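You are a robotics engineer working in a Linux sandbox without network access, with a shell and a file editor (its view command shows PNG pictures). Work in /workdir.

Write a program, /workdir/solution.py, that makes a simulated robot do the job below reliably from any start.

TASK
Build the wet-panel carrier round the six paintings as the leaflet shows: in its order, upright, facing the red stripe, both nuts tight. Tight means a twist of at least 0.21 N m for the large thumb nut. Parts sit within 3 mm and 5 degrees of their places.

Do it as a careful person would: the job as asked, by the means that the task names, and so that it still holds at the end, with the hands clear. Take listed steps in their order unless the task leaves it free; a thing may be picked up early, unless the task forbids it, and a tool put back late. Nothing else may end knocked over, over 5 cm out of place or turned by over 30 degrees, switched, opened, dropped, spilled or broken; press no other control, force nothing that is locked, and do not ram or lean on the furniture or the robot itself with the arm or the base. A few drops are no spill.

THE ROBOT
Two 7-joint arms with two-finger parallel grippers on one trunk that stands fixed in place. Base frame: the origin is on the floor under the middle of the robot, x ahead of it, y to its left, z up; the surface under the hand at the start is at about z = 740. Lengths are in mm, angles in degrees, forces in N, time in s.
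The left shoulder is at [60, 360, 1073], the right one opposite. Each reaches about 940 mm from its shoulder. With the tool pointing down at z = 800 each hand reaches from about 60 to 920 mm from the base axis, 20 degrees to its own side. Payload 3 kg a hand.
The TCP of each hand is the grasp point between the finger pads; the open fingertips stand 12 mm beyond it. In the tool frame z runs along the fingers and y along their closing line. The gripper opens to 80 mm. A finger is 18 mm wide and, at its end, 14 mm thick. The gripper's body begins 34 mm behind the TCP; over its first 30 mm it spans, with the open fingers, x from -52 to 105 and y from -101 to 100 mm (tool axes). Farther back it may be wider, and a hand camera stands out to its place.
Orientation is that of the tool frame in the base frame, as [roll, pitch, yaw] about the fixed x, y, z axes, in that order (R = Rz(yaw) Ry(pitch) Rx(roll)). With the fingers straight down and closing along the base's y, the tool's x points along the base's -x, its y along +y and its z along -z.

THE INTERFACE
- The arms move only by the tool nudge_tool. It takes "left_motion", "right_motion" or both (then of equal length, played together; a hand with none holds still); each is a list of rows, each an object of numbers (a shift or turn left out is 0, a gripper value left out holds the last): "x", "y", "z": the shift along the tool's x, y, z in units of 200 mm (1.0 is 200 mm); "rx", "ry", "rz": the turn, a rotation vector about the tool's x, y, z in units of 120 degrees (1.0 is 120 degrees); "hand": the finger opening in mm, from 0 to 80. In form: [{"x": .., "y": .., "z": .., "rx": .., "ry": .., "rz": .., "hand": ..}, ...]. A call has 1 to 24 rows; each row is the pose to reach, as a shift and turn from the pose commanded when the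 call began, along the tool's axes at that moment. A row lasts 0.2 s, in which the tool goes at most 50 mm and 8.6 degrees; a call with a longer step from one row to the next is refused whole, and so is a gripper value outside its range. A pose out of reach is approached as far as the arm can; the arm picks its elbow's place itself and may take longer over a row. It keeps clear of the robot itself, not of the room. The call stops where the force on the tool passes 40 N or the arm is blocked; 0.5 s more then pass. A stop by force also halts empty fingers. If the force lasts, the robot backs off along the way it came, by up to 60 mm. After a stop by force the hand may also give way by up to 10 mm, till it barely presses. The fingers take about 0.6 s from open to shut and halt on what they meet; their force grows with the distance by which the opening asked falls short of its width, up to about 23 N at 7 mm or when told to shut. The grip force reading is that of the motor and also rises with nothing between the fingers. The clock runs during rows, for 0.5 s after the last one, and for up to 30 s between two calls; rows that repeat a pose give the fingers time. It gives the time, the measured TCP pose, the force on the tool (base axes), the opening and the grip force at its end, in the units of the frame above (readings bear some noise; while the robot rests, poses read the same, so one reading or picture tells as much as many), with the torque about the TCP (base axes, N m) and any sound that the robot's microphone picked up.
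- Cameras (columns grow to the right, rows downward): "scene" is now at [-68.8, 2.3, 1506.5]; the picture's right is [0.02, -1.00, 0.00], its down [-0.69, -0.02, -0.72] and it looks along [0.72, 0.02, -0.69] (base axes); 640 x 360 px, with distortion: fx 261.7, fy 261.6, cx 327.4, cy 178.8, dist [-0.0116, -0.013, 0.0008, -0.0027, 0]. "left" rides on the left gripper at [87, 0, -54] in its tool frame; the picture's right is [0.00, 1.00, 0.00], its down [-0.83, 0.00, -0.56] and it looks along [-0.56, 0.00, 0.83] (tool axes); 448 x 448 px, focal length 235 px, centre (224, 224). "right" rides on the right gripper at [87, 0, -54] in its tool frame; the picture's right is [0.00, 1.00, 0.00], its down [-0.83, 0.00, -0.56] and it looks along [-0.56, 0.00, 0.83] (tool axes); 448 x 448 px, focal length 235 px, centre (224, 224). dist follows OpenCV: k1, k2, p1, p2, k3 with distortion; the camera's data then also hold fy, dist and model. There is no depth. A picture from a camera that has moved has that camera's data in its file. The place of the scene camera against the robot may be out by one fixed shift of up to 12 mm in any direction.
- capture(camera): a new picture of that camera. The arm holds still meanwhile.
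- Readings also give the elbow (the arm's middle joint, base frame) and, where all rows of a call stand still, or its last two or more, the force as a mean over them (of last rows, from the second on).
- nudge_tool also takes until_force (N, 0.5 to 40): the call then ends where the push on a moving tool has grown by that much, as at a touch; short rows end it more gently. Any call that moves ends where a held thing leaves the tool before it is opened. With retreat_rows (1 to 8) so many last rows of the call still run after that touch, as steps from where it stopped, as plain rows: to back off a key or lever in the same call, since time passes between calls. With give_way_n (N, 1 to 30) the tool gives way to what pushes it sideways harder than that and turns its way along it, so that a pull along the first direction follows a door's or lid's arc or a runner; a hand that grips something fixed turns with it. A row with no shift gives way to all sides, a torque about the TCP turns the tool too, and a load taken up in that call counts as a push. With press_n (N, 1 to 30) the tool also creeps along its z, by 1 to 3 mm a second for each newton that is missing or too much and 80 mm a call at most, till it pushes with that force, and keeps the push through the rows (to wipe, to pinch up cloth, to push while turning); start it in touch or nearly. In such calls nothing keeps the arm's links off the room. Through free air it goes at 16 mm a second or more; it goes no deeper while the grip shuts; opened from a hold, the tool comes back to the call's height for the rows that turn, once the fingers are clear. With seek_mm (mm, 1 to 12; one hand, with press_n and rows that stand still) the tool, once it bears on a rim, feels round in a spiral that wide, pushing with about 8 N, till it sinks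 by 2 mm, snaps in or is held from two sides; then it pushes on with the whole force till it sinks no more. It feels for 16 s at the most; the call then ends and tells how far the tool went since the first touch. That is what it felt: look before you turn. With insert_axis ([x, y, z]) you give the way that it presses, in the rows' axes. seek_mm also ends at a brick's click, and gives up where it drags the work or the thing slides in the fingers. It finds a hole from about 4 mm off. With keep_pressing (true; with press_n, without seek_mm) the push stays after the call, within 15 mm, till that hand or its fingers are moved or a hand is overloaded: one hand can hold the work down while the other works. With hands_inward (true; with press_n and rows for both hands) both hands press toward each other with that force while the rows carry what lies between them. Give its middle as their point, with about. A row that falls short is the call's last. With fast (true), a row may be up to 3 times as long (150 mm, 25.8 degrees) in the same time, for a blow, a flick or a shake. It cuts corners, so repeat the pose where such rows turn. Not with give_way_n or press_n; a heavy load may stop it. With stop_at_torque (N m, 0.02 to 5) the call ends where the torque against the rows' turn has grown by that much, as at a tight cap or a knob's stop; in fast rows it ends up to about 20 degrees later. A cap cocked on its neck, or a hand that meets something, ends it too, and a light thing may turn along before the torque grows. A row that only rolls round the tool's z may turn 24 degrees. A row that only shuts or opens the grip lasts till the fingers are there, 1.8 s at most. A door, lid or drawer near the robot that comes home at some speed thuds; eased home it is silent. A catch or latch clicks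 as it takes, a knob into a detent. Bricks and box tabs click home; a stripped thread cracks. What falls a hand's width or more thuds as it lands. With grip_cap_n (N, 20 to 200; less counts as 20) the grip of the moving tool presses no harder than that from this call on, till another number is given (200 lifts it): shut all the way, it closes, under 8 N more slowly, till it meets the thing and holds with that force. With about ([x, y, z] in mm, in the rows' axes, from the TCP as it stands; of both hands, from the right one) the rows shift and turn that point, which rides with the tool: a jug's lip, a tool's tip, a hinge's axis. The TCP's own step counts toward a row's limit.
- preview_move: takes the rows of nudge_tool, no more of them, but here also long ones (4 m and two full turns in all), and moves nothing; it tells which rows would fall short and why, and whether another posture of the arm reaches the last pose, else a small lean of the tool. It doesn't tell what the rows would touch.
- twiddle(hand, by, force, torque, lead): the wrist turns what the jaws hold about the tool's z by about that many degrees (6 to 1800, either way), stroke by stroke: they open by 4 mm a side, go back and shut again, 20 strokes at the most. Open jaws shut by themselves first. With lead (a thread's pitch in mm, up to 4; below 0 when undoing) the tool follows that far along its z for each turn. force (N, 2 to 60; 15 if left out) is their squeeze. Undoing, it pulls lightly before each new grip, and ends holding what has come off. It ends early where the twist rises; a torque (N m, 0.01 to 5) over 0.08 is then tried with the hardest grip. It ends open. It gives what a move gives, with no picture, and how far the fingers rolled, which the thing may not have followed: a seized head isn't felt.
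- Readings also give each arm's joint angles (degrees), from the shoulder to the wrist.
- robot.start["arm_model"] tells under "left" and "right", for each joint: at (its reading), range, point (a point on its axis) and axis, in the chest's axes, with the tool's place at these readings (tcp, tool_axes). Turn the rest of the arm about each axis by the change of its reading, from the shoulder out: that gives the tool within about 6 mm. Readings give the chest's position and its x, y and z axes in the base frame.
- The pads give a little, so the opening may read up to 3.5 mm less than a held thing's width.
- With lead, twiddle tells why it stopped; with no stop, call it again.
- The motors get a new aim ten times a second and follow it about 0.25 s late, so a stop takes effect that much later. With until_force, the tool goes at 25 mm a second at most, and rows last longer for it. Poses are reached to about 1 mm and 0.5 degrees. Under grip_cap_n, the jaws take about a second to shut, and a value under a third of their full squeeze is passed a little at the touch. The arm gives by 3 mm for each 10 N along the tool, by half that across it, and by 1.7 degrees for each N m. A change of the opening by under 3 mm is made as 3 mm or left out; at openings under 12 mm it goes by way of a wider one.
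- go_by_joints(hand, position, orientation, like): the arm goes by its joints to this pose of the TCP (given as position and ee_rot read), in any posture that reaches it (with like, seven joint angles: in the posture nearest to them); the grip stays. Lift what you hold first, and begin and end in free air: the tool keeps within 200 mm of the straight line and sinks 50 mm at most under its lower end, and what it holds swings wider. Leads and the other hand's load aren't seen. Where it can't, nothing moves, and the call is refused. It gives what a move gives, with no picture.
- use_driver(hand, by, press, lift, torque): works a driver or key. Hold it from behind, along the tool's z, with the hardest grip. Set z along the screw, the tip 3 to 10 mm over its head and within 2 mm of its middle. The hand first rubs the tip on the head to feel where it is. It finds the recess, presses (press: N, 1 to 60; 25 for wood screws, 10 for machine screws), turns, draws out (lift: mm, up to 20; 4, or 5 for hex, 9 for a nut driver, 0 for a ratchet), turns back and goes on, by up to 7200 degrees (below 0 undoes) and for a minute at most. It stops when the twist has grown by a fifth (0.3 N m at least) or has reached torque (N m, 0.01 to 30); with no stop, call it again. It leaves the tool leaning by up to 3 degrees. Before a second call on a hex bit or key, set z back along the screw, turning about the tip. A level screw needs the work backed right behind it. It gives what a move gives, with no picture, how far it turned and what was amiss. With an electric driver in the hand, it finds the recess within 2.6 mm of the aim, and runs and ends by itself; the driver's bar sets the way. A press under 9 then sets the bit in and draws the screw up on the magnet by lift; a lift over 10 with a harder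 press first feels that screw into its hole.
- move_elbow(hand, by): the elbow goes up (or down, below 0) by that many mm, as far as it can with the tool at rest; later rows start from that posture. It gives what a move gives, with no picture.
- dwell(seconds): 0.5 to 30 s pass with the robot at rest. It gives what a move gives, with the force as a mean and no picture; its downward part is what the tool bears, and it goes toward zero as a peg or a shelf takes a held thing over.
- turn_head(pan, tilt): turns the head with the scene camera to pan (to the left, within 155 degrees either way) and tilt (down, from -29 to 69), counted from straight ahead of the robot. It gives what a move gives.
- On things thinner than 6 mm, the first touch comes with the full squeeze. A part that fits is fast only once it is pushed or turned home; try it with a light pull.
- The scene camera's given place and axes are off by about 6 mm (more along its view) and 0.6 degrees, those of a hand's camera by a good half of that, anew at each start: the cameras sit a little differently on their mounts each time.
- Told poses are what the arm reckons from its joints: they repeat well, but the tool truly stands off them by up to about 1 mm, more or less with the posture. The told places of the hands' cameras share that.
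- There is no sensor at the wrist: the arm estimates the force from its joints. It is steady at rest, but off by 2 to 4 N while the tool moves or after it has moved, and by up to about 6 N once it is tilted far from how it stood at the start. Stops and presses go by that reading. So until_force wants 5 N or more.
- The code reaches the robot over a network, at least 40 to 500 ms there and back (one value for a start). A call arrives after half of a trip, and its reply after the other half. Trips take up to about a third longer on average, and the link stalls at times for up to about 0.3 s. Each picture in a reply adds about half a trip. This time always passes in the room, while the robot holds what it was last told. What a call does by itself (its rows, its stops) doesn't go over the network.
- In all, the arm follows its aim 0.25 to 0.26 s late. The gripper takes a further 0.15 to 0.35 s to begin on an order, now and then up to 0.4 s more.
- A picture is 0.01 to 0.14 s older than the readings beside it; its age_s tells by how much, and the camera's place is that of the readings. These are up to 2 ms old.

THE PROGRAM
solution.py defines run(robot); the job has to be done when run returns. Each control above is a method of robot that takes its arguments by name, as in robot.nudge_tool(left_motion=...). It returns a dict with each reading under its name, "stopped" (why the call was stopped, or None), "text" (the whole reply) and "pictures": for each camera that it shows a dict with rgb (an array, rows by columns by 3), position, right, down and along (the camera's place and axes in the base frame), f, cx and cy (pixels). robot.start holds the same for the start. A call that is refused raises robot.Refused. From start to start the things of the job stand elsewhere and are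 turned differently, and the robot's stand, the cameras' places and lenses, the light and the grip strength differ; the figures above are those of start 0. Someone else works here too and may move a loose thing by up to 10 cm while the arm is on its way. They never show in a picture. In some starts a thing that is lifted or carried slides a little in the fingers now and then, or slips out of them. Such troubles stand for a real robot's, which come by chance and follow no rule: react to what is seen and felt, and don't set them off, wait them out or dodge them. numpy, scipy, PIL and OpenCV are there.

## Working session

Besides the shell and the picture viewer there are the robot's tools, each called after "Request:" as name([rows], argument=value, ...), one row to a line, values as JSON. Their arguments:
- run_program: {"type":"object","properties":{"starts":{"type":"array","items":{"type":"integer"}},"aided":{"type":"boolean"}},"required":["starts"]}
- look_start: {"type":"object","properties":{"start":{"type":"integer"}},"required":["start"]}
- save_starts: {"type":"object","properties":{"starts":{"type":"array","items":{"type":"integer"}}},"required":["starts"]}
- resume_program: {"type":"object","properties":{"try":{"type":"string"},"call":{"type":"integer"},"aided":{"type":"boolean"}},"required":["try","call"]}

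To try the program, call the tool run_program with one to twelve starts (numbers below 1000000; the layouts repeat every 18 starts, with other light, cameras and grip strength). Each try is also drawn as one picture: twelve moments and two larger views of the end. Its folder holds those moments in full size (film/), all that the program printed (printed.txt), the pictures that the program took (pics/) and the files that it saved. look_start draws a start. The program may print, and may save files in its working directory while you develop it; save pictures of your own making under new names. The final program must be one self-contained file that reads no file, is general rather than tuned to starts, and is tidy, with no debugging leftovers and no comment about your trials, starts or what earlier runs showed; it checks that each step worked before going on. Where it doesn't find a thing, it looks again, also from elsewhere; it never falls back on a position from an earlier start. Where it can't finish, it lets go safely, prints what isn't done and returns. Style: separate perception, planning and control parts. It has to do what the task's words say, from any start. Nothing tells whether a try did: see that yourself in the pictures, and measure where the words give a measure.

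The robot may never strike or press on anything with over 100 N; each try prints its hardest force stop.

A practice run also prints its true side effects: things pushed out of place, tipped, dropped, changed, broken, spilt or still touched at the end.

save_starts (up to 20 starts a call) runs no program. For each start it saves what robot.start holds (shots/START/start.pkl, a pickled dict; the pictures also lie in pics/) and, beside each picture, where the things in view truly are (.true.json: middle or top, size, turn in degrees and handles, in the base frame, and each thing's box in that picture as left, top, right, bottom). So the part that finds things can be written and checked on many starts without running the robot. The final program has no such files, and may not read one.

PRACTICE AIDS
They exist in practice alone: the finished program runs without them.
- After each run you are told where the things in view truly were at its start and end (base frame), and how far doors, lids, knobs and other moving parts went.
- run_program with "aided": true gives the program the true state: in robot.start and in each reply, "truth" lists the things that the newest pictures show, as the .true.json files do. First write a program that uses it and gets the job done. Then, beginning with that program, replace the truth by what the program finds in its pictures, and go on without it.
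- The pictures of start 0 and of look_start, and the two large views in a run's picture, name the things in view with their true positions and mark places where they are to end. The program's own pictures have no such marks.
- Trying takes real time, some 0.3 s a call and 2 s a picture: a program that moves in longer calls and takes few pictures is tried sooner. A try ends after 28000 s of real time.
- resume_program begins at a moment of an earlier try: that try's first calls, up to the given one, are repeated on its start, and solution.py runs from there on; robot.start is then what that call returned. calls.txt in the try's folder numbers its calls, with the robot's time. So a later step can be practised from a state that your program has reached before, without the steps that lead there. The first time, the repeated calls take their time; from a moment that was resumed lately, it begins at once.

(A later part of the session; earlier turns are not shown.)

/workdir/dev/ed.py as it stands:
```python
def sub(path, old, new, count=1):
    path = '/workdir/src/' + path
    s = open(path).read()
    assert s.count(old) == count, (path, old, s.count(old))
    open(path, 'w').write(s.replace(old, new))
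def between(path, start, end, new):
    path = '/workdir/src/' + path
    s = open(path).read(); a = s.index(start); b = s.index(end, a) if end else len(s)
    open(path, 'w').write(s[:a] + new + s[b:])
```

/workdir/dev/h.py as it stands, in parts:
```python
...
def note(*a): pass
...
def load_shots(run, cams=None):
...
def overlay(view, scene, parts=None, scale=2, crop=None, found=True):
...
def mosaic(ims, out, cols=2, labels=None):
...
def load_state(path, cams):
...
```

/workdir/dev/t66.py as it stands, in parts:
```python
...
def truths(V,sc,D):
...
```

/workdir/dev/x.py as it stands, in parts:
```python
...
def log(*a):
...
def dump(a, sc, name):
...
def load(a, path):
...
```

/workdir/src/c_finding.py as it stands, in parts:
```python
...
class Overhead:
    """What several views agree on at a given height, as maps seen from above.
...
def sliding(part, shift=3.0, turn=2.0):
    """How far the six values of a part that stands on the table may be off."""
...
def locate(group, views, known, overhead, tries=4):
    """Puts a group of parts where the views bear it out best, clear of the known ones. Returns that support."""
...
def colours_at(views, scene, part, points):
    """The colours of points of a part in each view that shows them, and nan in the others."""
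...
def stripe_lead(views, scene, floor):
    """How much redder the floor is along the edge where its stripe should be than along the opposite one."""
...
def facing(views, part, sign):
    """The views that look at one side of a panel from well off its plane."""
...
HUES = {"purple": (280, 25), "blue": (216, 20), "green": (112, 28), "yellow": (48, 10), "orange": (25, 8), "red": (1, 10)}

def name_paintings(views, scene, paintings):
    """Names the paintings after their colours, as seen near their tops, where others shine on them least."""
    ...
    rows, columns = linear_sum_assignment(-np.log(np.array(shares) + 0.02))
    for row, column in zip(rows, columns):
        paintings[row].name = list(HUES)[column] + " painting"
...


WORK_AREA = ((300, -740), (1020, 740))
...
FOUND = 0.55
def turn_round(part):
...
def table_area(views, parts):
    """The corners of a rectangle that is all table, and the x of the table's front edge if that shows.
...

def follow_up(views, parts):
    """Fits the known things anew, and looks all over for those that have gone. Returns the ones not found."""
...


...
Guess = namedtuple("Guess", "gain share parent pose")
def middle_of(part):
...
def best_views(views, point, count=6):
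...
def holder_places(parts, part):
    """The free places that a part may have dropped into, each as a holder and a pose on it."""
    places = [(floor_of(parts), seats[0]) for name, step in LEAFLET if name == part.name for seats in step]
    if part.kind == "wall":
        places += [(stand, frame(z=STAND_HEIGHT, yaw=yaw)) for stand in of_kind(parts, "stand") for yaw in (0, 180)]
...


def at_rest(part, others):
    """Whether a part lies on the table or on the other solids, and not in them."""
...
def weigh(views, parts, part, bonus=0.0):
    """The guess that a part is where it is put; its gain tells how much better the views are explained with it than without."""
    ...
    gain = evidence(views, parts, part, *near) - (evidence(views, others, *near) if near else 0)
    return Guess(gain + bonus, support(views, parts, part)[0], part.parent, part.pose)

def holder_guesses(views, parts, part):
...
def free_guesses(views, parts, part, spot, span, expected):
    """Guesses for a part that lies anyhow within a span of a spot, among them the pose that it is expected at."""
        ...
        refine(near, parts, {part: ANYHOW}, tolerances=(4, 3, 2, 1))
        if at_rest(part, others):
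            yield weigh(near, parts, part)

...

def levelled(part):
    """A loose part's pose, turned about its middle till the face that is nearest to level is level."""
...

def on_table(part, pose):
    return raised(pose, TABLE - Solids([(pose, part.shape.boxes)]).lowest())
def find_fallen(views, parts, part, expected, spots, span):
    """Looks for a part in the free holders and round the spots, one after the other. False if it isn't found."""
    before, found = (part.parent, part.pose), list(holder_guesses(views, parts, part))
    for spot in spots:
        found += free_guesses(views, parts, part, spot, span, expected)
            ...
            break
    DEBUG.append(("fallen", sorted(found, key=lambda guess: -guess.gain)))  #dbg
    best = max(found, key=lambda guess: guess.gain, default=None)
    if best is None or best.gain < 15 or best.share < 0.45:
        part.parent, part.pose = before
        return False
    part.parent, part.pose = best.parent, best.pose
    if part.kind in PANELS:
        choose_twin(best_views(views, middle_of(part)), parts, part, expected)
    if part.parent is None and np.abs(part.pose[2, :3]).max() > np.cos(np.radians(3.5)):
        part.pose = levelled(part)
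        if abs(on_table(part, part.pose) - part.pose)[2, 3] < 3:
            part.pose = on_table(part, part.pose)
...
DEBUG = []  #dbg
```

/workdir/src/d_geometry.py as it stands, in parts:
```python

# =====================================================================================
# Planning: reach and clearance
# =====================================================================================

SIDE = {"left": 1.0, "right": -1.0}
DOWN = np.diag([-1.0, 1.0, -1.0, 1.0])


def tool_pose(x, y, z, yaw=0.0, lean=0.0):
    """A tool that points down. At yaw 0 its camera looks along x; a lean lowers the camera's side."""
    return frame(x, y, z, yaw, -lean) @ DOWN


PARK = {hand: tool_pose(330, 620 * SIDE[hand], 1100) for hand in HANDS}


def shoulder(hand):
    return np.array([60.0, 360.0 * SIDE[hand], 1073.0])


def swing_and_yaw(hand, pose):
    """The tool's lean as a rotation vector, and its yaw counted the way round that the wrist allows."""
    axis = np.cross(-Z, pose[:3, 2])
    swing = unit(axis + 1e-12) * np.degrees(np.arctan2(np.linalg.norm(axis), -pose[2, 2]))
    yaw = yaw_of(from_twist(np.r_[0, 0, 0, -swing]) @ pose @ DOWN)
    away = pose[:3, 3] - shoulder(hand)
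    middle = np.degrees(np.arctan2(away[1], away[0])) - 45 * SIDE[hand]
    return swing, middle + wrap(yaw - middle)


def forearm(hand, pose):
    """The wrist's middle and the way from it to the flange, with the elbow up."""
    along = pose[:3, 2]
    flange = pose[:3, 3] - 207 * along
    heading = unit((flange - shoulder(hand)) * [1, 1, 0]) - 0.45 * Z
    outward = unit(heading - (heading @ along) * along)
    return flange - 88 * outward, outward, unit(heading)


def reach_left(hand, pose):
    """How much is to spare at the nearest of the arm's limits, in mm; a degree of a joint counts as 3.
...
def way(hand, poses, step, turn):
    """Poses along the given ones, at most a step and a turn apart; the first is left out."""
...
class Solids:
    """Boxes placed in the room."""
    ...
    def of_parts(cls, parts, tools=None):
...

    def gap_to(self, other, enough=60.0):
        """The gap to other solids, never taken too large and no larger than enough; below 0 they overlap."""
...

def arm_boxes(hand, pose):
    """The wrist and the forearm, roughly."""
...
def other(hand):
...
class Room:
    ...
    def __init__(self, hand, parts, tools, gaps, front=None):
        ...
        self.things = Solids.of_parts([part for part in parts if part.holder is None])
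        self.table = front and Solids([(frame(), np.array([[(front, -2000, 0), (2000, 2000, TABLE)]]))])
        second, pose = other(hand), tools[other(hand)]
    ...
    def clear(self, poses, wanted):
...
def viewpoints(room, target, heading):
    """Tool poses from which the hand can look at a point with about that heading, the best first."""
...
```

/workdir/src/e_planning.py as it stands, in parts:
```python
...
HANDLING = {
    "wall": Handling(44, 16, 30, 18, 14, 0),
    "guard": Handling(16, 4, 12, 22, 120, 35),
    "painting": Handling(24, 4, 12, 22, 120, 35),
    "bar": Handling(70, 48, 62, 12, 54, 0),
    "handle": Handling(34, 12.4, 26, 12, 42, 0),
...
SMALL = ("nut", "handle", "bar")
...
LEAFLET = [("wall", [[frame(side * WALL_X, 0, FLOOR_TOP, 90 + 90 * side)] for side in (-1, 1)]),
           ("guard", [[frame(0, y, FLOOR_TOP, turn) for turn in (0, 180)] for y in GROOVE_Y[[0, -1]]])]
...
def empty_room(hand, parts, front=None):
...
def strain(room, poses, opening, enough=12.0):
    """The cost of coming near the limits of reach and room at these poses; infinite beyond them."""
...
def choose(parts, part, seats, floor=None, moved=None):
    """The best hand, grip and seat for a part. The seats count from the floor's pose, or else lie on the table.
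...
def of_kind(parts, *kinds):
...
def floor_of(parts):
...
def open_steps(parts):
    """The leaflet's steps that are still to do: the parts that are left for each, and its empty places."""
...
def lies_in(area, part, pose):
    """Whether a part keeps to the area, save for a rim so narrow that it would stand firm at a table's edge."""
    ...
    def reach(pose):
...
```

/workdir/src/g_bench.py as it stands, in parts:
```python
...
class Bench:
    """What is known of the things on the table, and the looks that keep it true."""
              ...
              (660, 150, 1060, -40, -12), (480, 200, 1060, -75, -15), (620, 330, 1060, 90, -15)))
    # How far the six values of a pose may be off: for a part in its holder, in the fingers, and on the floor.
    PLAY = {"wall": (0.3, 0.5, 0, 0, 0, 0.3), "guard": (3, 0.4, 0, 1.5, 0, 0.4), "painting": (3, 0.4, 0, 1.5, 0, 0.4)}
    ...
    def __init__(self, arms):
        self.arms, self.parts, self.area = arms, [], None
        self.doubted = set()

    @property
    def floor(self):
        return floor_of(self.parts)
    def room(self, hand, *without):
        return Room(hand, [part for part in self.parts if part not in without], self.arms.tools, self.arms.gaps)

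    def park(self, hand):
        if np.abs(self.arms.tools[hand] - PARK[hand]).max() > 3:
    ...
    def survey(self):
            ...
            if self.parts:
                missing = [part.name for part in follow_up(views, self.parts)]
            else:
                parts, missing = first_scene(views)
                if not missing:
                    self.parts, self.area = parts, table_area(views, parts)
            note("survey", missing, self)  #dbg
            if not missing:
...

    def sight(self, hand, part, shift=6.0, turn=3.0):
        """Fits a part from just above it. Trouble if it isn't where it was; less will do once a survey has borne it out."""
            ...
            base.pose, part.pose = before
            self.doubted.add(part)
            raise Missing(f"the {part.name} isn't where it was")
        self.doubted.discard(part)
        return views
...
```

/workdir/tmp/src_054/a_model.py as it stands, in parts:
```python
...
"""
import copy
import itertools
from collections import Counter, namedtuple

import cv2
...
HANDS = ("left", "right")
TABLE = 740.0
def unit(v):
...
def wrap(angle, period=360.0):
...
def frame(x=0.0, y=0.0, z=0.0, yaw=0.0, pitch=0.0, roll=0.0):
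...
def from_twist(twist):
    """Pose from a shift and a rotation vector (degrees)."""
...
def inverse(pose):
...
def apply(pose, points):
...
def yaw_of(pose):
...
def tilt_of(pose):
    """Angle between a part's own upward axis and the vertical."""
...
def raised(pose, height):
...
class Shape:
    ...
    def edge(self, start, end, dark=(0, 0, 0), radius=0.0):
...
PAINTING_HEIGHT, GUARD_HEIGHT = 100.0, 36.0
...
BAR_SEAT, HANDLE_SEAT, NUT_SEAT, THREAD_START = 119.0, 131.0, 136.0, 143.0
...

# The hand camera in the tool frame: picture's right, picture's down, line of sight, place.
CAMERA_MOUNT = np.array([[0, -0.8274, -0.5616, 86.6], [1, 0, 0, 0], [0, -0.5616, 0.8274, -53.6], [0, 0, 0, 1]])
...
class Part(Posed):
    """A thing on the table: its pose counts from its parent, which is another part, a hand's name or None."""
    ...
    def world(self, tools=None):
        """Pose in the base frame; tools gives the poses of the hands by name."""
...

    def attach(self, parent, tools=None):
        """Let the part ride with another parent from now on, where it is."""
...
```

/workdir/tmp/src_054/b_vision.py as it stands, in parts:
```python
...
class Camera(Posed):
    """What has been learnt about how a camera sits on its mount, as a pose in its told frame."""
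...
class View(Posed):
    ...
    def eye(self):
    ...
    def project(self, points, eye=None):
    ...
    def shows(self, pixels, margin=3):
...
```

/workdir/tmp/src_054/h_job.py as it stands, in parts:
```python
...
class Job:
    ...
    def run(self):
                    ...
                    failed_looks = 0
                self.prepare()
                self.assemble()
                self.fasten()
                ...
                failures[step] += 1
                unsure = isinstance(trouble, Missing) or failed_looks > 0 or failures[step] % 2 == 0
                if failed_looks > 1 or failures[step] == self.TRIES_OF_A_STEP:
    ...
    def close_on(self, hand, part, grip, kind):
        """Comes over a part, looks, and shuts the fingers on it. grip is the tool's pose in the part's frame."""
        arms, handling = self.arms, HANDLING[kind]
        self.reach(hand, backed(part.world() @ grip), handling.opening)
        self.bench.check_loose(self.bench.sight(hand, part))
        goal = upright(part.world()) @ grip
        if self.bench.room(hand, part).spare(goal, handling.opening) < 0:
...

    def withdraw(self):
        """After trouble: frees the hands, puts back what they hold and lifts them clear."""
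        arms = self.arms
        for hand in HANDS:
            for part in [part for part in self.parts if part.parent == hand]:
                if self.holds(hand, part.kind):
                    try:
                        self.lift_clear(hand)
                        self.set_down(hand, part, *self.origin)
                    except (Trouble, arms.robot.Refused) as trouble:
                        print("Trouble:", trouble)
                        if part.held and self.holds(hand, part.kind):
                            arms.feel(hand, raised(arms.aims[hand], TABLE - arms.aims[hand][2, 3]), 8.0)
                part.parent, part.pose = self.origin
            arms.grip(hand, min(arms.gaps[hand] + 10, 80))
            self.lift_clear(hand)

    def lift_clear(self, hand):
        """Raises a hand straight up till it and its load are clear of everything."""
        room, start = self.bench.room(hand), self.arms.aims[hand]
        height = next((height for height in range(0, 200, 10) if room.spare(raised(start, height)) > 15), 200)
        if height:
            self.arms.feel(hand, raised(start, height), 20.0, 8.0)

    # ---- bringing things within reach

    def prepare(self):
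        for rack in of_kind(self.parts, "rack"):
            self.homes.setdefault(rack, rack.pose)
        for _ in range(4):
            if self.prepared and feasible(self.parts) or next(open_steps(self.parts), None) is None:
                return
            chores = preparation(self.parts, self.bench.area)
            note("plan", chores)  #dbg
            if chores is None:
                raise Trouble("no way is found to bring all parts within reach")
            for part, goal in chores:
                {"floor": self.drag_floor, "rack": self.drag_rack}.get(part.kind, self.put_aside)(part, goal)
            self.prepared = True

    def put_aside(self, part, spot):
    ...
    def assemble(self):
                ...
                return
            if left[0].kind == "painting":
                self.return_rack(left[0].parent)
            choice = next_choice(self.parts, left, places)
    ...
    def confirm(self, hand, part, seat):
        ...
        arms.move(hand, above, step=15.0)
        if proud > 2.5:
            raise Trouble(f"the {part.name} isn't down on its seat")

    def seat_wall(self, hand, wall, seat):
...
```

View /workdir/runs/054_start149/film/06_179s.png

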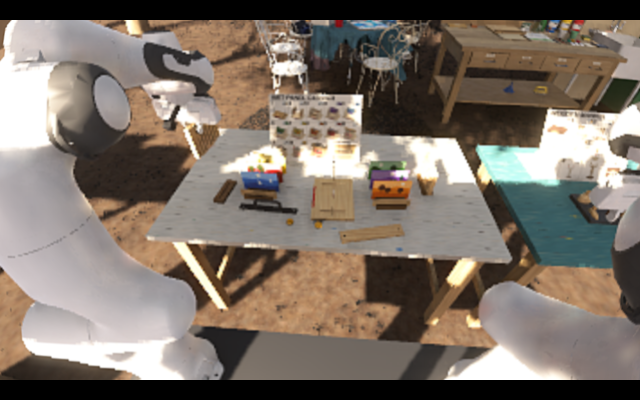

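```bash
cd /workdir; cp -r src tmp/src_half; cd dev; python - <<'EOF'
from ed import *
# ---- geometry
between('d_geometry.py', '    def gap_to(self, other, enough=60.0):', 'def arm_boxes', '''    def gap_to(self, other):
        return self.gaps_to(other).min()

    def gaps_to(self, other, enough=60.0):
        """The gap to each box of other solids, never taken too large and no larger than enough; below 0 they overlap."""
        offset, gaps = other.middle[None] - self.middle[:, None], np.full(len(other.middle), enough)
        radii = np.linalg.norm(self.half, axis=1)[:, None] + np.linalg.norm(other.half, axis=1)
        i, j = np.nonzero(np.linalg.norm(offset, axis=2) < radii + enough)
        if not len(i):
            return gaps
        mine, theirs = self.axes[i], other.axes[j]
        crossed = np.cross(mine[:, :, None], theirs[:, None]).reshape(-1, 9, 3)
        size = np.linalg.norm(crossed, axis=2, keepdims=True)
        tests = np.concatenate([mine, theirs, crossed / np.maximum(size, 1e-3)], axis=1)
        spans = [(np.abs(tests @ axes.transpose(0, 2, 1)) * half[:, None]).sum(2)
                 for axes, half in ((mine, self.half[i]), (theirs, other.half[j]))]
        apart = np.abs((tests * offset[i, j][:, None]).sum(2)) - spans[0] - spans[1]
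        apart[:, 6:][size[..., 0] < 1e-3] = -1e3
        np.minimum.at(gaps, j, apart.max(1))
        return gaps


''')
sub('d_geometry.py', '''np.array([[(front, -2000, 0), (2000, 2000, TABLE)]]))])''', '''np.array([[(front, -2000, 0), (2000, 2000, TABLE)], TRUNK]))])''')
sub('d_geometry.py', '''PARK = {hand: tool_pose(330, 620 * SIDE[hand], 1100) for hand in HANDS}
''', '''PARK = {hand: tool_pose(330, 620 * SIDE[hand], 1100) for hand in HANDS}
TRUNK = [(-200, -200, 0), (150, 200, 1000)]
''')
sub('a_model.py', 'import copy\nimport itertools\n', 'import copy\nimport heapq\nimport itertools\n')
between('a_model.py', '    def attach(self, parent, tools=None):', '    @property\n    def held', '')
sub('a_model.py', '''# The hand camera in the tool frame''', '''# The flat parts: the frame of the middle, with y across the faces, the half width, half thickness and half height.
SLABS = {"painting": (frame(z=50), 75, 2, 50), "guard": (frame(z=18), 75, 2, 18), "wall": (frame(z=54, yaw=90), 76, 8, 54)}

# The hand camera in the tool frame''')

# ---- finding
between('c_finding.py', 'def follow_up(views, parts):', '# =====================================================================================\n# Perception: finding what has fallen', '''def bases_of(parts):
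    return [part for part in parts if part.parent is None and part.kind != "leaflet"]


def group_of(parts, base):
    return [base] + [part for part in parts if part.base is base and part is not base]


def still_there(views, parts, base):
    """Fits a thing on the table anew, with all that it bears. False if the views don't show it near its place."""
    pose = base.pose
    search(views, parts, base, sliding(base, 9, 5), (1.2, 1.2, 1, 1, 1, 1))
    refine(views, parts, {base: sliding(base)}, tolerances=(1.5, 1.0))
    share, amount = support(views, parts, *group_of(parts, base))
    DEBUG.append(("follow", base.kind, share))  #dbg
    if share < FOUND or amount < 8:
        base.pose = pose
    return base.pose is not pose


def follow_up(views, parts):
    """Fits the known things anew, and looks all over for those that have gone. Returns the ones not found."""
    gone = [group_of(parts, base) for base in bases_of(parts) if not still_there(views, parts, base)]
    gone = [group for group in gone if len(group) > 1 or group[0].kind not in ("rack", "stand")]
    for group in list(gone):
        known, pose = [part for part in parts if not any(part in missing for missing in gone)], group[0].pose
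        locate(group, views, known, Overhead(views, WORK_AREA, known))
        if support(views, known + group, *group)[0] < FOUND:
            group[0].pose = pose
            continue
        gone.remove(group)
        if group[0].kind == "floor" and stripe_lead(views, parts, group[0]) < 0:
            turn_round(group[0])
    return [group[0] for group in gone]


''')
sub('c_finding.py', '''    places = [(floor_of(parts), seats[0]) for name, step in LEAFLET if name == part.name for seats in step]
''', '''    places = [(floor_of(parts), raised(seats[0], (THREAD_START - NUT_SEAT) * (name == "nut")))
              for name, step in LEAFLET if name == part.name for seats in step]
''')
sub('c_finding.py', '''        if at_rest(part, others):
            yield weigh(near, parts, part)''', '''        apart = all(np.linalg.norm(middle_of(thing) - middle_of(part)) > 8 for thing in parts if thing is not part)
        if apart and at_rest(part, others):
            yield weigh(near, parts, part)''')
between('c_finding.py', 'def levelled(part):', 'def on_table', '''def levelled(part, axis):
    """A loose part's pose, turned about its middle till an axis of its own is vertical."""
    up, middle = part.pose[:3, :3] @ axis * np.sign(part.pose[2, :3] @ axis), middle_of(part)
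    turn = unit(np.cross(up, Z) + 1e-12) * np.degrees(np.arccos(min(up[2], 1.0)))
    return from_twist(np.r_[middle, turn]) @ frame(*-middle) @ part.pose


''')
sub('c_finding.py', '''    if part.parent is None and np.abs(part.pose[2, :3]).max() > np.cos(np.radians(3.5)):
        part.pose = levelled(part)
''', '''    steepest = np.eye(3)[np.argmax(np.abs(part.pose[2, :3]))]
    if part.parent is None and abs(part.pose[2, :3] @ steepest) > np.cos(np.radians(3.5)):
        part.pose = levelled(part, steepest)
''')

# ---- planning
open('/workdir/src/e_planning.py', 'a').write('''

# =====================================================================================
# Planning: setting up a slab that has fallen
# =====================================================================================

Pinch = namedtuple("Pinch", "cost upright stance pose")
Standing = namedtuple("Standing", "hand grip spot")
Push = namedtuple("Push", "hand gap poses move")


def pinch_list(kind):
    """Grips on a slab's faces near a corner, each with the stance in which it lets the slab be stood: upright or on its side."""
    (middle, width, _, height), pinches = SLABS[kind], []
    for turn in (0, 180) if kind == "guard" else (0, 90, -90):
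        stance, sideways = frame(pitch=turn) @ inverse(middle), turn % 180 > 0
        wide, high = (height, width) if sideways else (width, height)
        for end, camera, (cost, along, down, lean) in itertools.product(
                (0, 180), (0, 180), ((0, 14, 14, 45), (0.3, 14, 14, 30), (0.3, 14, 14, 60), (0.6, 15, 25, 72), (0.6, 30, 15, 10))):
            tool = frame(yaw=end) @ tool_pose(wide - along, 0, max(high - down, 0), 0, -lean) @ frame(yaw=camera)
            pinches.append(Pinch(cost + 4 * sideways, not sideways, stance, inverse(stance) @ tool))
    return pinches


def pinch_opening(part):
    return HANDLING[part.kind].width + 13


def step_cost(parts, part):
    """The cost of taking a part from where it is to one of the empty places of its step."""
    places = next(places for left, places in open_steps(parts) if part in left)
    return min(choose(parts, part, seats, floor_of(parts).pose).cost for seats in places)


def astray(parts, part):
    """Whether a slab lies about, or stands where it can't be taken in the usual way."""
    return part.kind in SLABS and part.parent is None and (tilt_of(part.pose) > 3 or step_cost(parts, part) == np.inf)


class Rescue:
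    """A slab is pinched by a corner and stood on the table. If no finger gets under it, it is first slid to the table's edge."""

    EDGE_MARGIN = 22.0

    def __init__(self, parts, part, area, front, linkages):
        self.parts, self.part, self.area, self.front, self.linkages = parts, part, area, front, linkages
        self.rooms = [empty_room(hand, [thing for thing in parts if thing is not part], front) for hand in HANDS]
        self.pinches = pinch_list(part.kind)
        self.gap = 8.0 if part.kind == "guard" else 40.0

    def fitting(self, pose, wanted):
        """The pinches that fit the slab at a pose with the wanted room, each with its cost and the room of its hand."""
        for room, pinch in itertools.product(self.rooms, self.pinches):
            tools = [pose @ pinch.pose @ frame(z=-back) for back in (0, 25, 50)]
            if all(room.spare(tool, pinch_opening(self.part)) > wanted for tool in tools):
                leeway = min(self.linkages[room.hand].leeway(room.hand, tool) for tool in tools[::2] + [raised(tools[0], 120)])
                if leeway > wanted:
                    spare = room.spare(tools[0], pinch_opening(self.part))
                    yield pinch.cost + max(15 - leeway, 0) / 5 + max(12 - spare, 0) / 4, room, pinch

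    def spot(self, room, pinch):
        """A free place near by where the slab can be stood with a pinch and taken again, or None."""
        middle, (low, high), best = middle_of(self.part), self.area, (np.inf, None)
        grid = itertools.product(np.arange(low[0] + 25, high[0], 20), np.arange(low[1] + 50, high[1] - 50, 35))
        for cost, x, y in sorted((np.hypot(x - middle[0], y - middle[1]) / 250, x, y) for x, y in grid):
            if cost > best[0]:
                break
            for yaw in range(0, 360, 30):
                twin = Part(self.part.kind, on_table(self.part, frame(x, y, 0, yaw) @ pinch.stance), name=self.part.name)
                gap = Solids.of_parts([twin]).gap_to(room.things)
                if gap < 20 or not lies_in(self.area, twin, twin.pose):
                    continue
                tool = twin.pose @ pinch.pose
                total = cost + max(50 - gap, 0) / 20 + max(low[0] + 60 - x, 0) / 30
                total += strain(room, [tool, tool @ frame(z=-50), raised(tool, 80)], pinch_opening(twin), 20.0)
                if total < best[0]:
                    best = min(best, (total + self.next_cost(twin, pinch), twin.pose), key=lambda answer: answer[0])
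        return best[1]

    def next_cost(self, twin, pinch):
        if pinch.upright:
            return step_cost([twin if part is self.part else part for part in self.parts], twin) / 2
        return 0.0 if any(other.upright for _, _, other in self.fitting(twin.pose, 8.0)) else np.inf

    def standing(self):
        """The hand, the grip and the spot with which the slab can be stood up from where it lies, or None."""
        for _, room, pinch in sorted(self.fitting(self.part.pose, 2.0), key=lambda answer: answer[0])[:4]:
            spot = self.spot(room, pinch)
            if spot is not None:
                return Standing(room.hand, pinch.pose, spot)
        return None

    def presses(self):
        """The rooms and poses of a hand whose fingertips press on the slab, those on its middle first."""
        middle, width, half, height = SLABS[self.part.kind]
        slab = self.part.pose @ middle
        points = [(0, 0), (0.4, 0), (-0.4, 0), (0, 0.4), (0, -0.4), (0.65, 0), (-0.65, 0)]
        return [(room, tool_pose(*apply(slab, (along * width, half * np.sign(slab[2, 1]), up * height)) + 13 * Z, yaw))
                for along, up in points for yaw in (0, 45, -45, 90, -90, 135, -135, 180) for room in self.rooms]

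    def can_press(self, room, tool):
        return tool[0, 3] > self.front + 10 and reach_left(room.hand, tool) > 8 and room.spare(tool, self.gap) > 4

    def way_out(self, presses):
        """The level moves, from its present pose on, that slide the slab to where it can be pinched; None if there are none."""
        part, middle, things = self.part, middle_of(self.part) * [1, 1, 0], self.rooms[0].things
        flat = on_table(part, levelled(part, SLABS[part.kind][0][:3, 1]))
        count = max(round((middle[0] - self.front - self.EDGE_MARGIN) / 15), 0)
        step = (middle[0] - self.front - self.EDGE_MARGIN) / count if count else 15
        heap, seen, order = [(0, 0, 0.0, (0, 0, 0), [], -np.inf)], set(), itertools.count(1)
        while heap and len(seen) < 4000:
            _, _, cost, (i, j, k), moves, before = heapq.heappop(heap)
            move = frame(*middle + (-i * step, 20 * j, 0), 15 * k) @ frame(*-middle)
            x, y, _ = apply(move, middle)
            if (i, j, k % 24) in seen or i > count or moves and not (x < self.area[1][0] and self.area[0][1] < y < self.area[1][1]):
                continue
            gaps = Solids([(move @ flat, part.shape.hull)]).gaps_to(things)
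            if (gaps < np.minimum(before - 0.3, 8)).any():
                continue
            seen.add((i, j, k % 24))
            if not any(self.can_press(room, move @ tool) for room, tool in presses):
                continue
            if moves and i == count and next(self.fitting(move @ flat, 8.0), None):
                return moves + [move]
            for change, price in (((1, 0, 0), 1), ((-1, 0, 0), 1), ((0, 1, 0), 1.3), ((0, -1, 0), 1.3), ((1, 1, 0), 1.7),
                                  ((1, -1, 0), 1.7), ((0, 0, 1), 2), ((0, 0, -1), 2)):
                total, node = cost + price * (1 + max(25 - gaps.min(), 0) / 40), tuple(np.add((i, j, k), change))
                heapq.heappush(heap, (total + 1.5 * (count - node[0]), next(order), total, node, moves + [move], gaps))
        return None

    def push(self):
        """The first stretch of the way out, as far as one press takes the slab before it is looked at again; or None."""
        presses = self.presses()
        moves = self.way_out(presses) if self.front and abs((self.part.pose @ SLABS[self.part.kind][0])[2, 1]) > 0.5 else None
        if moves is None:
            return None
        moves, best = list(itertools.takewhile(lambda move: abs(yaw_of(move)) < 50, moves[:14])), (1, None)
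        for index, (room, tool) in enumerate(presses):
            count = len(list(itertools.takewhile(lambda move: self.can_press(room, move @ tool), moves)))
            if count > 1 and count - index / 24 > best[0] - 4 * (best[1] is None):
                best = count - index / 24, Push(room.hand, self.gap, [move @ tool for move in moves[:count]], moves[count - 1])
        return best[1]
''')

# ---- bench
sub('g_bench.py', '''        self.arms, self.parts, self.area = arms, [], None
        self.doubted = set()
''', '''        self.arms, self.parts, self.area, self.front = arms, [], None, None
        self.doubted, self.lost = set(), {}
''')
sub('g_bench.py', '''self.arms.tools, self.arms.gaps)

    def park''', '''self.arms.tools, self.arms.gaps, self.front)

    def park''')
sub('g_bench.py', '''                missing = [part.name for part in follow_up(views, self.parts)]
''', '''                missing = [part.name for part in self.catch_up(views)]
''')
sub('g_bench.py', '''                    self.parts, self.area = parts, table_area(views, parts)
''', '''                    self.parts, (self.area, self.front) = parts, table_area(views, parts)
''')
sub('g_bench.py', '''    def sight(self, hand, part, shift=6.0, turn=3.0):''', '''    def catch_up(self, views):
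        """Fits the known things anew, and looks for those that have gone or fallen. Returns the ones not found."""
        slabs = [part for part in of_kind(self.parts, *SLABS) if part in self.lost or part.parent is None]
        gone = follow_up(views, [part for part in self.parts if part not in slabs])
        for part in slabs + of_kind(gone, *SMALL):
            last = self.lost.get(part, part.world())
            spots = [last[:2, 3]] + sorted(map(np.array, self.TILES), key=lambda tile: np.linalg.norm(tile - last[:2, 3]))
            found = find_fallen(views, self.parts, part, last, spots, 230)
            note("fallen", part, found, views, self)  #dbg
            gone = [thing for thing in gone if thing is not part] + [part] * (not found)
        self.lost = {part: pose for part, pose in self.lost.items() if part in gone}
        return gone

    def inspect(self, part):
        """Looks closely, and from several sides, at a slab that lies about and at the things round it."""
        target, views = middle_of(part), []
        hand = min(HANDS, key=lambda hand: np.linalg.norm(target - shoulder(hand)))
        self.park(other(hand))
        for heading in np.multiply((-90, 0, 90, 180), -SIDE[hand]):
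            for pose in itertools.islice(viewpoints(self.room(hand), target, heading), 1):
                self.arms.travel(self.room(hand), pose, 80)
                views.append(self.arms.picture(hand))
        for base in bases_of(self.parts):
            if base is not part and np.linalg.norm(middle_of(base) - target) < 230:
                still_there(views, self.parts, base)
        found = len(views) > 1 and find_fallen(views, self.parts, part, part.pose, [target[:2]], 140)
        note("fallen", part, found, views, self)  #dbg
        if not found:
            raise Missing(f"the {part.name} isn't where it was")

    def sight(self, hand, part, shift=6.0, turn=3.0):''')
sub('g_bench.py', '''            self.doubted.add(part)
''', '''            self.doubted.add(part)
            self.lost[part] = part.world()
''')
sub('g_bench.py', '''    # How far the six values of a pose may be off: for a part in its holder''', '''    TILES = list(itertools.product((500, 820), range(-560, 561, 280)))
    # How far the six values of a pose may be off: for a part in its holder''')

# ---- job
sub('h_job.py', '''                self.prepare()
                self.assemble()''', '''                self.recover()
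                self.prepare()
                self.assemble()''')
sub('h_job.py', '''unsure = isinstance(trouble, Missing) or failed_looks > 0 or failures[step] % 2 == 0''',
 '''unsure = isinstance(trouble, Missing) or self.bench.lost or failed_looks > 0 or failures[step] % 2 == 0''')
between('h_job.py', '    def withdraw(self):', '    # ---- bringing things within reach', '''    def withdraw(self):
        """After trouble: frees the hands, puts back what they hold and lifts them clear."""
        arms = self.arms
        for hand in HANDS:
            for part in [part for part in self.parts if part.parent == hand]:
                if self.holds(hand, part.kind):
                    try:
                        self.lift_clear(hand)
                        self.set_down(hand, part, *self.origin)
                    except (Trouble, arms.robot.Refused) as trouble:
                        print("Trouble:", trouble)
                        if part.held and self.holds(hand, part.kind):
                            arms.feel(hand, raised(arms.aims[hand], TABLE - arms.aims[hand][2, 3]), 8.0)
                if part.held:
                    self.bench.lost[part] = part.world(arms.tools)
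                    part.parent, part.pose = self.origin
            arms.grip(hand, min(arms.gaps[hand] + 10, 80))
            if tilt_of(arms.aims[hand] @ DOWN) > 25:
                arms.feel(hand, arms.aims[hand] @ frame(z=-45), 20.0, 8.0)
            self.lift_clear(hand, 1000 * bool(self.bench.lost))

    def lift_clear(self, hand, least=0):
        """Raises a hand straight up till it and its load are clear of everything, and to a least height."""
        room, start = self.bench.room(hand), self.arms.aims[hand]
        height = next((height for height in range(0, 200, 10) if room.spare(raised(start, height)) > 15), 200)
        if height or start[2, 3] < least:
            self.arms.feel(hand, raised(start, max(height, least - start[2, 3])), 20.0, 8.0)

    # ---- setting up what has fallen

    def recover(self):
        for part in [part for part in self.parts if astray(self.parts, part)]:
            for _ in range(14):
                self.bench.inspect(part)
                if not astray(self.parts, part):
                    break
                rescue = Rescue(self.parts, part, self.bench.area, self.bench.front, self.arms.linkages)
                plan = rescue.standing() or rescue.push()
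                note("rescue", part, plan, self)  #dbg
                if plan is None:
                    raise Trouble(f"the {part.name} lies where it can't be had")
                (self.stand_up if isinstance(plan, Standing) else self.slide)(part, plan)
            else:
                raise Trouble(f"the {part.name} can't be set upright")

    def slide(self, part, push):
        """Slides a lying slab along with the fingertips on its face."""
        arms, hand, start = self.arms, push.hand, push.poses[0]
        top = apply(part.pose, box_corners(np.array(part.shape.bounds)))[:, 2].max()
        self.reach(hand, raised(start, top + 32 - start[2, 3]), push.gap)
        arms.feel(hand, raised(start, -3), 6.0, 2.0)
        for pose in push.poses:
            if not arms.follow(hand, [raised(pose, arms.aims[hand][2, 3] - pose[2, 3])], step=5.0, turn=3.0, press_n=9.0):
                break
            part.pose = pose @ inverse(arms.aims[hand]) @ part.pose
        arms.move(hand, raised(arms.aims[hand], 45), step=15.0)

    def stand_up(self, part, plan):
        """Pinches a slab by a corner and stands it on the table."""
        arms, hand, tool = self.arms, plan.hand, part.pose @ plan.grip
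        self.reach(hand, tool @ frame(z=-50), pinch_opening(part))
        if arms.feel(hand, tool, 10.0) and np.linalg.norm(arms.tools[hand][:3, 3] - tool[:3, 3]) > 4:
            raise Missing(f"the fingers met something at the {part.name}")
        arms.grip(hand, 0)
        if not self.holds(hand, part.kind):
            raise Missing(f"the fingers missed the {part.name}")
        self.origin = None, plan.spot
        self.hold(hand, part, plan.grip)
        self.lift_clear(hand)
        self.reach(hand, raised(plan.spot, 70) @ plan.grip)
        if not self.holds(hand, part.kind):
            raise Trouble(f"the {part.name} has slipped out")
        arms.press_down(hand, 75, 6.0, 3.0)
        arms.grip(hand, pinch_opening(part))
        part.parent, part.pose = self.origin
        arms.move(hand, arms.aims[hand] @ frame(z=-50), step=10.0)

''')
sub('h_job.py', '''            if left[0].kind == "painting":
''', '''            if left[0].kind == "painting" and left[0].parent in self.homes:
''')
sub('h_job.py', '''        if proud > 2.5:
''', '''        if proud > 2.5:
            self.bench.lost[part] = part.world()
''')
sub('h_job.py', '''        arms, handling = self.arms, HANDLING[kind]
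''', '''        arms, handling = self.arms, HANDLING[kind]
        if tilt_of(part.world()) > 12:
            raise Missing(f"the {part.name} lies askew")
''')
sub('h_job.py', '''        for pose in push.poses:
            if not arms.follow(hand, [raised(pose, arms.aims[hand][2, 3] - pose[2, 3])], step=5.0, turn=3.0, press_n=9.0):
                break
            part.pose = pose @ inverse(arms.aims[hand]) @ part.pose
''', '''        for before, pose in zip([start] + push.poses, push.poses):
            if not arms.follow(hand, [raised(pose, arms.aims[hand][2, 3] - pose[2, 3])], step=5.0, turn=3.0, press_n=9.0):
                break
            part.pose = pose @ inverse(before) @ part.pose
''')
sub('e_planning.py', 'Push = namedtuple("Push", "hand gap poses move")', 'Push = namedtuple("Push", "hand gap poses")')
sub('e_planning.py', '''        moves, best = list(itertools.takewhile(lambda move: abs(yaw_of(move)) < 50, moves[:14])), (1, None)
        for index, (room, tool) in enumerate(presses):
            count = len(list(itertools.takewhile(lambda move: self.can_press(room, move @ tool), moves)))
            if count > 1 and count - index / 24 > best[0] - 4 * (best[1] is None):
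                best = count - index / 24, Push(room.hand, self.gap, [move @ tool for move in moves[:count]], moves[count - 1])
        return best[1]
''', '''        moves, answers = list(itertools.takewhile(lambda move: abs(yaw_of(move)) < 50, moves[:14])), [(-np.inf, None)]
        for index, (room, tool) in enumerate(presses):
            poses = list(itertools.takewhile(lambda pose: self.can_press(room, pose), (move @ tool for move in moves)))
            if len(poses) > 1:
                answers.append((len(poses) - index / 24, Push(room.hand, self.gap, poses)))
        return max(answers, key=lambda answer: answer[0])[1]
''')
EOF
cat >> h.py <<'EOF'

def _attach(self, parent, tools=None):
    pose = self.world(tools); self.parent, self.pose = parent, np.eye(4); self.pose = inverse(self.world(tools)) @ pose
Part.attach = _attach
EOF
grep -n "gap_to(.*,.*)" ../src/*.py | head; cat two.sh par.sh
cat > t78.py <<'EOF'
from t66 import *
class FakeArms: pass
if __name__=='__main__':
  for s in sys.argv[1:]:
    run='/workdir/runs/053_start'+s
    V,cams=load_shots(run); sc=load_state(run+'/end.pkl',cams); D=pickle.load(open(run+'/dend.pkl','rb')); T=truths(V,sc,D); V=V[-12:]
    b=Bench(FakeArms()); b.parts=sc; b.lost={sc[i]:raised(sc[i].world(),120) for i in D}
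    t0=time.time(); DEBUG.clear(); gone=b.catch_up(V)
    print(s,'gone',[p.name for p in gone],'%.0fs'%(time.time()-t0),[(d[1],round(float(d[2]),2)) for d in DEBUG if d[0]=='follow' and d[2]<.6])
    for i in D:
        p=sc[i]; t=T[i]; d=np.linalg.norm(middle_of(p)-t['centre'])
        print('   ',p.kind,'OK ' if d<4 else 'BAD','d%.0f'%d,'true t%d z%d'%(t['tilt'],t['centre'][2]),'tilt %.0f'%tilt_of(p.world()),p.parent and p.parent.kind,'sh %.2f'%support(best_views(V,middle_of(p)),sc,p)[0],flush=True)
    idx={p:i for i,p in enumerate(sc)}
    pickle.dump(dict(parts=[(p.kind,p.pose,idx.get(p.parent),p.name) for p in sc],cams={k:c.pose for k,c in cams.items()}),open(run+'/found.pkl','wb'))
EOF
```

```text
../src/d_geometry.py:139:    def gap_to(self, other):
../src/d_geometry.py:199:        return min(solids.gap_to(self.things), solids.gap_to(self.neighbour) - 10, table)
../src/e_planning.py:263:    poses, wanted = [floor.pose], min(Solids(footprints(parts, floor, [floor.pose])).gap_to(fixed) - 2, 12)
../src/e_planning.py:285:                              + sum(3 * (solids.gap_to(part) < 12) for part in small), site))
../src/e_planning.py:308:        gap = min(solids.gap_to(keep_out), solids.gap_to(others)) if lies_in(area, part, spot) else 0
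#!/bin/bash
# two.sh script args... : splits the args over two single-threaded processes
cd /workdir/dev; export OMP_NUM_THREADS=1 OPENBLAS_NUM_THREADS=1; s=$1; shift; a=("$@"); n=$(( (${#a[@]}+1)/2 ))
python $s "${a[@]:0:$n}" > ../tmp/o1 2>&1 &
python $s "${a[@]:$n}" > ../tmp/o2 2>&1; wait; cat ../tmp/o1 ../tmp/o2 | sed -e 's/  */ /g' -e 's/\[ /[/g' -e 's/ \]/]/g'
#!/bin/bash
cd /workdir/dev; export OMP_NUM_THREADS=1 OPENBLAS_NUM_THREADS=1
python "$@" 0 1 2 3 4 5 6 7 8 > ../tmp/o1 2>&1 &
python "$@" 9 10 11 12 13 14 15 16 17 > ../tmp/o2 2>&1; wait; cat ../tmp/o1 ../tmp/o2
```

```bash
cd /workdir/dev; (OMP_NUM_THREADS=1 python t78.py 126 127 128 129 130 131 > ../tmp/a.txt 2>&1 &  OMP_NUM_THREADS=1 python t78.py 132 133 134 135 136 137 > ../tmp/b.txt 2>&1; wait); cat ../tmp/a.txt ../tmp/b.txt
```

```text
Still running in the background as job /tmp/bash_jobs.1000/66e9e9df820a (pid 11782).
```

```bash
cd /workdir/dev; cat ../tmp/a.txt ../tmp/b.txt
```

```text
126 gone [] 30s []
    handle OK  d1 true t0 z767 tilt 0 None sh 0.87
    wall OK  d1 true t99 z757 tilt 99 None sh 0.90
127 gone [] 198s [('stand', 0.5)]
    painting OK  d0 true t0 z810 tilt 0 None sh 0.97
    guard OK  d0 true t0 z778 tilt 0 None sh 0.90
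    nut OK  d0 true t0 z747 tilt 0 None sh 0.85
    handle OK  d1 true t0 z767 tilt 0 None sh 0.89
    wall BAD d28 true t88 z766 tilt 90 None sh 0.57
128 gone [] 66s []
    wall OK  d2 true t0 z814 tilt 0 None sh 0.87
    painting OK  d3 true t39 z797 tilt 38 None sh 0.81
    handle OK  d1 true t0 z767 tilt 0 None sh 0.86
    guard OK  d1 true t0 z778 tilt 0 None sh 0.87
    nut OK  d2 true t0 z747 tilt 0 None sh 0.88
129 gone [] 42s []
    bar OK  d0 true t0 z746 tilt 0 None sh 0.92
    handle OK  d2 true t0 z767 tilt 0 None sh 0.87
    wall OK  d1 true t99 z757 tilt 99 None sh 0.94
    painting OK  d1 true t90 z762 tilt 90 None sh 0.87
130 gone [] 45s []
    wall OK  d1 true t0 z805 tilt 0 stand sh 0.90
    guard OK  d2 true t0 z778 tilt 0 None sh 0.72
    bar OK  d1 true t0 z746 tilt 0 None sh 0.87
    painting OK  d1 true t103 z753 tilt 103 None sh 0.93
    handle OK  d1 true t0 z767 tilt 0 None sh 0.83
131 gone [] 48s []
    nut OK  d1 true t0 z747 tilt 0 None sh 0.90
    guard OK  d1 true t0 z778 tilt 0 None sh 0.90
    painting OK  d2 true t0 z810 tilt 0 None sh 0.97
    wall OK  d1 true t0 z805 tilt 0 stand sh 0.92
132 gone [] 43s []
    wall OK  d1 true t90 z748 tilt 90 None sh 0.96
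    painting OK  d1 true t0 z810 tilt 0 None sh 0.91
    nut OK  d1 true t0 z747 tilt 0 None sh 0.89
    handle OK  d2 true t0 z767 tilt 0 None sh 0.89
133 gone [] 32s [('stand', 0.57)]
    painting OK  d2 true t0 z810 tilt 0 None sh 0.88
    wall OK  d1 true t0 z805 tilt 0 stand sh 0.84
    handle OK  d1 true t0 z767 tilt 0 None sh 0.86
134 gone [] 168s []
    painting BAD d842 true t39 z797 tilt 90 None sh 0.76
    handle OK  d1 true t0 z767 tilt 0 None sh 0.87
    wall OK  d1 true t0 z805 tilt 0 stand sh 0.94
    nut OK  d1 true t0 z747 tilt 0 None sh 0.85
135 gone [] 49s [('stand', 0.53)]
    nut OK  d0 true t0 z747 tilt 0 None sh 0.85
    guard OK  d1 true t90 z762 tilt 86 None sh 0.95
    wall OK  d1 true t0 z805 tilt 0 stand sh 0.88
    painting OK  d2 true t118 z771 tilt 117 None sh 0.91
136 gone ['rack', 'wall'] 320s [('rack', 0.44), ('stand', 0.45)]
    wall BAD d56 true t84 z777 tilt 0 stand sh 0.11
    guard OK  d1 true t90 z762 tilt 90 None sh 0.85
    painting BAD d820 true t42 z805 tilt 90 None sh 0.68
    handle OK  d1 true t0 z767 tilt 0 None sh 0.85
    nut OK  d1 true t0 z747 tilt 0 None sh 0.83
137 gone [] 150s []
    painting BAD d5 true t39 z797 tilt 39 None sh 0.78
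    handle OK  d2 true t0 z767 tilt 0 None sh 0.83
    nut OK  d2 true t0 z747 tilt 0 None sh 0.73
    wall OK  d2 true t0 z805 tilt 0 stand sh 0.72
```

```bash
cd /workdir/dev; cat > t79.py <<'EOF'
from t66 import *
s=sys.argv[1]; run='/workdir/runs/053_start'+s
V,cams=load_shots(run); sc=load_state(run+'/found.pkl',cams); D=pickle.load(open(run+'/dend.pkl','rb')); V=V[-12:]
sc0=load_state(run+'/end.pkl',{k:Camera(k) for k in cams}); T=truths(V,sc0,D)
i=[i for i in D if sc[i].kind==sys.argv[2]][0]; p=sc[i]; print(middle_of(p),pickle.load(open(run+'/area.pkl','rb')))
ims=[]
for c in (middle_of(p),np.array(T[i]['centre'])):
    for v in best_views(V,c,3):
        px=v.project(c[None])[0][0]; px=np.clip(447-px,80,368).astype(int)
        ims.append(overlay(v,sc,[p],2,(px[0]-80,px[1]-80,px[0]+80,px[1]+80)))
mosaic(ims,'../tmp/m1.png',3)
print([(round(g.gain),round(g.share,2),np.round(apply(g.pose,(0,0,50))-T[i]['centre']).tolist(),round(tilt_of(g.pose))) for g in sorted(free_guesses(V,sc,p,np.array(T[i]['centre'][:2]),230,sc0[i].world()),key=lambda g:-g.gain)[:6]])
DEBUG.clear(); print(evidence(V,sc,p))
EOF
python t79.py 134 painting
```

```text
[ 675.54 -499.69  738.53] [[ 455.11 -532.62]
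 [ 919.27  732.66]]
[(35, np.float64(0.67), [-1.0, 0.0, 0.0], 40), (3, np.float64(0.59), [8.0, -117.0, -54.0], 89), (-10, np.float64(0.44), [189.0, 59.0, 0.0], 16), (-13, np.float64(0.39), [-76.0, 7.0, -57.0], 91), (-18, np.float64(0.33), [214.0, 59.0, -8.0], 2), (-21, np.float64(0.55), [-58.0, 4.0, 4.0], 29)]
-65.86199758563157
```

View /workdir/tmp/m1.png

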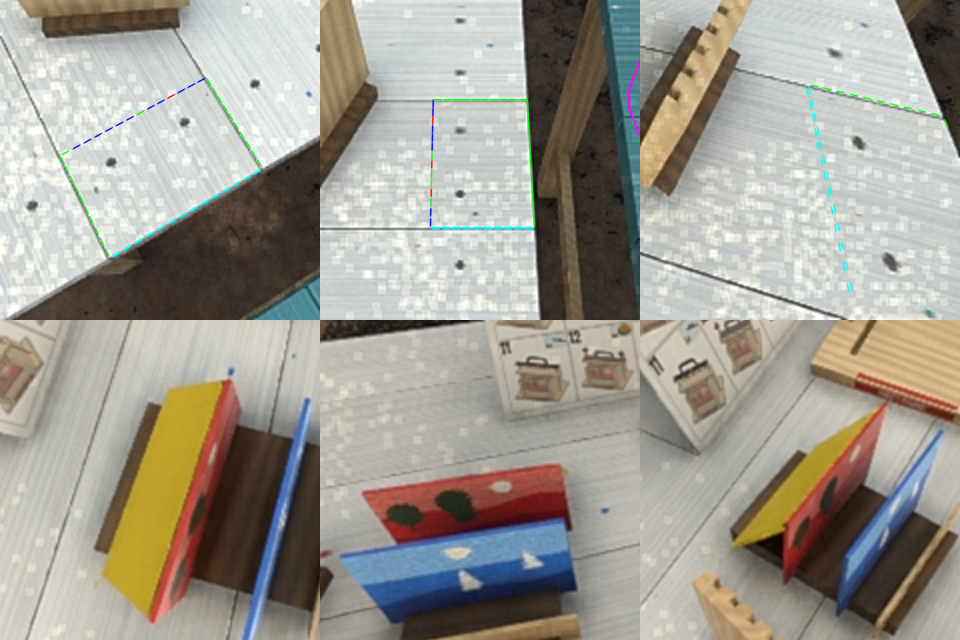

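```bash
cd /workdir/dev; python - <<'EOF'
from ed import *
between('c_finding.py', 'def name_paintings(views, scene, paintings):', '    for row, column in zip(rows, columns):', '''def hue_shares(views, scene, painting):
    """How much of each of the hues a painting shows near its top, where others shine on it least."""
    colours = [colours_at(views, scene, painting, [(x, 0, PAINTING_HEIGHT + 0.3) for x in range(-70, 71, 2)])]
    for sign in (-1, 1):
        grid = [(x, 2.3 * sign, z) for x in range(-68, 69, 4) for z in range(60, 97, 6)]
        colours.append(colours_at(facing(views, painting, sign), scene, painting, grid))
    colours = np.nan_to_num(np.concatenate([some.reshape(-1, 3) for some in colours]))
    hue, saturation, value = cv2.cvtColor(np.float32(colours[None] / 255), cv2.COLOR_RGB2HSV)[0].T
    weight = np.clip(saturation - 0.12, 0, 0.4) * np.minimum(value * 3, 1)
    return {name + " painting": np.exp(-0.5 * (wrap(hue - middle) / width) ** 2) @ weight / (weight.sum() + 1)
            for name, (middle, width) in HUES.items()}


def name_paintings(views, scene, paintings):
    """Names the paintings after their colours. Returns how much of its colour the faintest one shows."""
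    shares = [list(hue_shares(views, scene, painting).values()) for painting in paintings]
    rows, columns = linear_sum_assignment(-np.log(np.array(shares) + 0.02))
''')
sub('c_finding.py', '''    return Guess(gain + bonus, support''', '''    if part.kind == "painting":
        gain -= 400 * max(0.2 - hue_shares(views, parts, part)[part.name], 0)
    return Guess(gain + bonus, support''')
sub('c_finding.py', '''    DEBUG.append(("fallen", sorted(found, key=lambda guess: -guess.gain)))  #dbg
    best = max(found, key=lambda guess: guess.gain, default=None)
''', '''    DEBUG.append(("fallen", sorted(found, key=lambda guess: -guess.gain)))  #dbg

    def credit(guess):
        place = Part(part.kind, guess.pose, guess.parent).world()
        return guess.gain - max(min(np.linalg.norm((place - end)[:2, 3]) for end in ends) - 120, 0) / 15

    best = max(found, key=credit, default=None)
''')
sub('c_finding.py', '''    before, found = (part.parent, part.pose), list(holder_guesses(views, parts, part))
''', '''    before, ends = (part.parent, part.pose), (part.world(), expected)
    found = list(holder_guesses(views, parts, part))
''')
sub('c_finding.py', 'if best is None or best.gain < 15 or', 'if best is None or credit(best) < 15 or')
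EOF
timeout 570 ./two.sh t78.py 134 128 135 129 130 137
```

```text
134 gone [] 162s []
 painting BAD d8 true t39 z797 tilt 36 None sh 0.56
 handle OK d1 true t0 z767 tilt 0 None sh 0.87
 wall OK d1 true t0 z805 tilt 0 stand sh 0.94
 nut OK d1 true t0 z747 tilt 0 None sh 0.85
128 gone [] 66s []
 wall OK d2 true t0 z814 tilt 0 None sh 0.87
 painting OK d3 true t39 z797 tilt 38 None sh 0.81
 handle OK d1 true t0 z767 tilt 0 None sh 0.86
 guard OK d1 true t0 z778 tilt 0 None sh 0.87
 nut OK d2 true t0 z747 tilt 0 None sh 0.88
135 gone [] 50s [('stand', 0.53)]
 nut OK d0 true t0 z747 tilt 0 None sh 0.85
 guard OK d1 true t90 z762 tilt 86 None sh 0.95
 wall OK d1 true t0 z805 tilt 0 stand sh 0.88
 painting OK d2 true t118 z771 tilt 117 None sh 0.91
129 gone [] 41s []
 bar OK d0 true t0 z746 tilt 0 None sh 0.92
 handle OK d2 true t0 z767 tilt 0 None sh 0.87
 wall OK d1 true t99 z757 tilt 99 None sh 0.94
 painting OK d1 true t90 z762 tilt 90 None sh 0.87
130 gone [] 44s []
 wall OK d1 true t0 z805 tilt 0 stand sh 0.90
 guard OK d2 true t0 z778 tilt 0 None sh 0.72
 bar OK d1 true t0 z746 tilt 0 None sh 0.87
 painting OK d1 true t103 z753 tilt 103 None sh 0.93
 handle OK d1 true t0 z767 tilt 0 None sh 0.83
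137 gone [] 180s []
 painting BAD d5 true t39 z797 tilt 39 None sh 0.78
 handle OK d2 true t0 z767 tilt 0 None sh 0.83
 nut OK d2 true t0 z747 tilt 0 None sh 0.73
 wall OK d2 true t0 z805 tilt 0 stand sh 0.72
```

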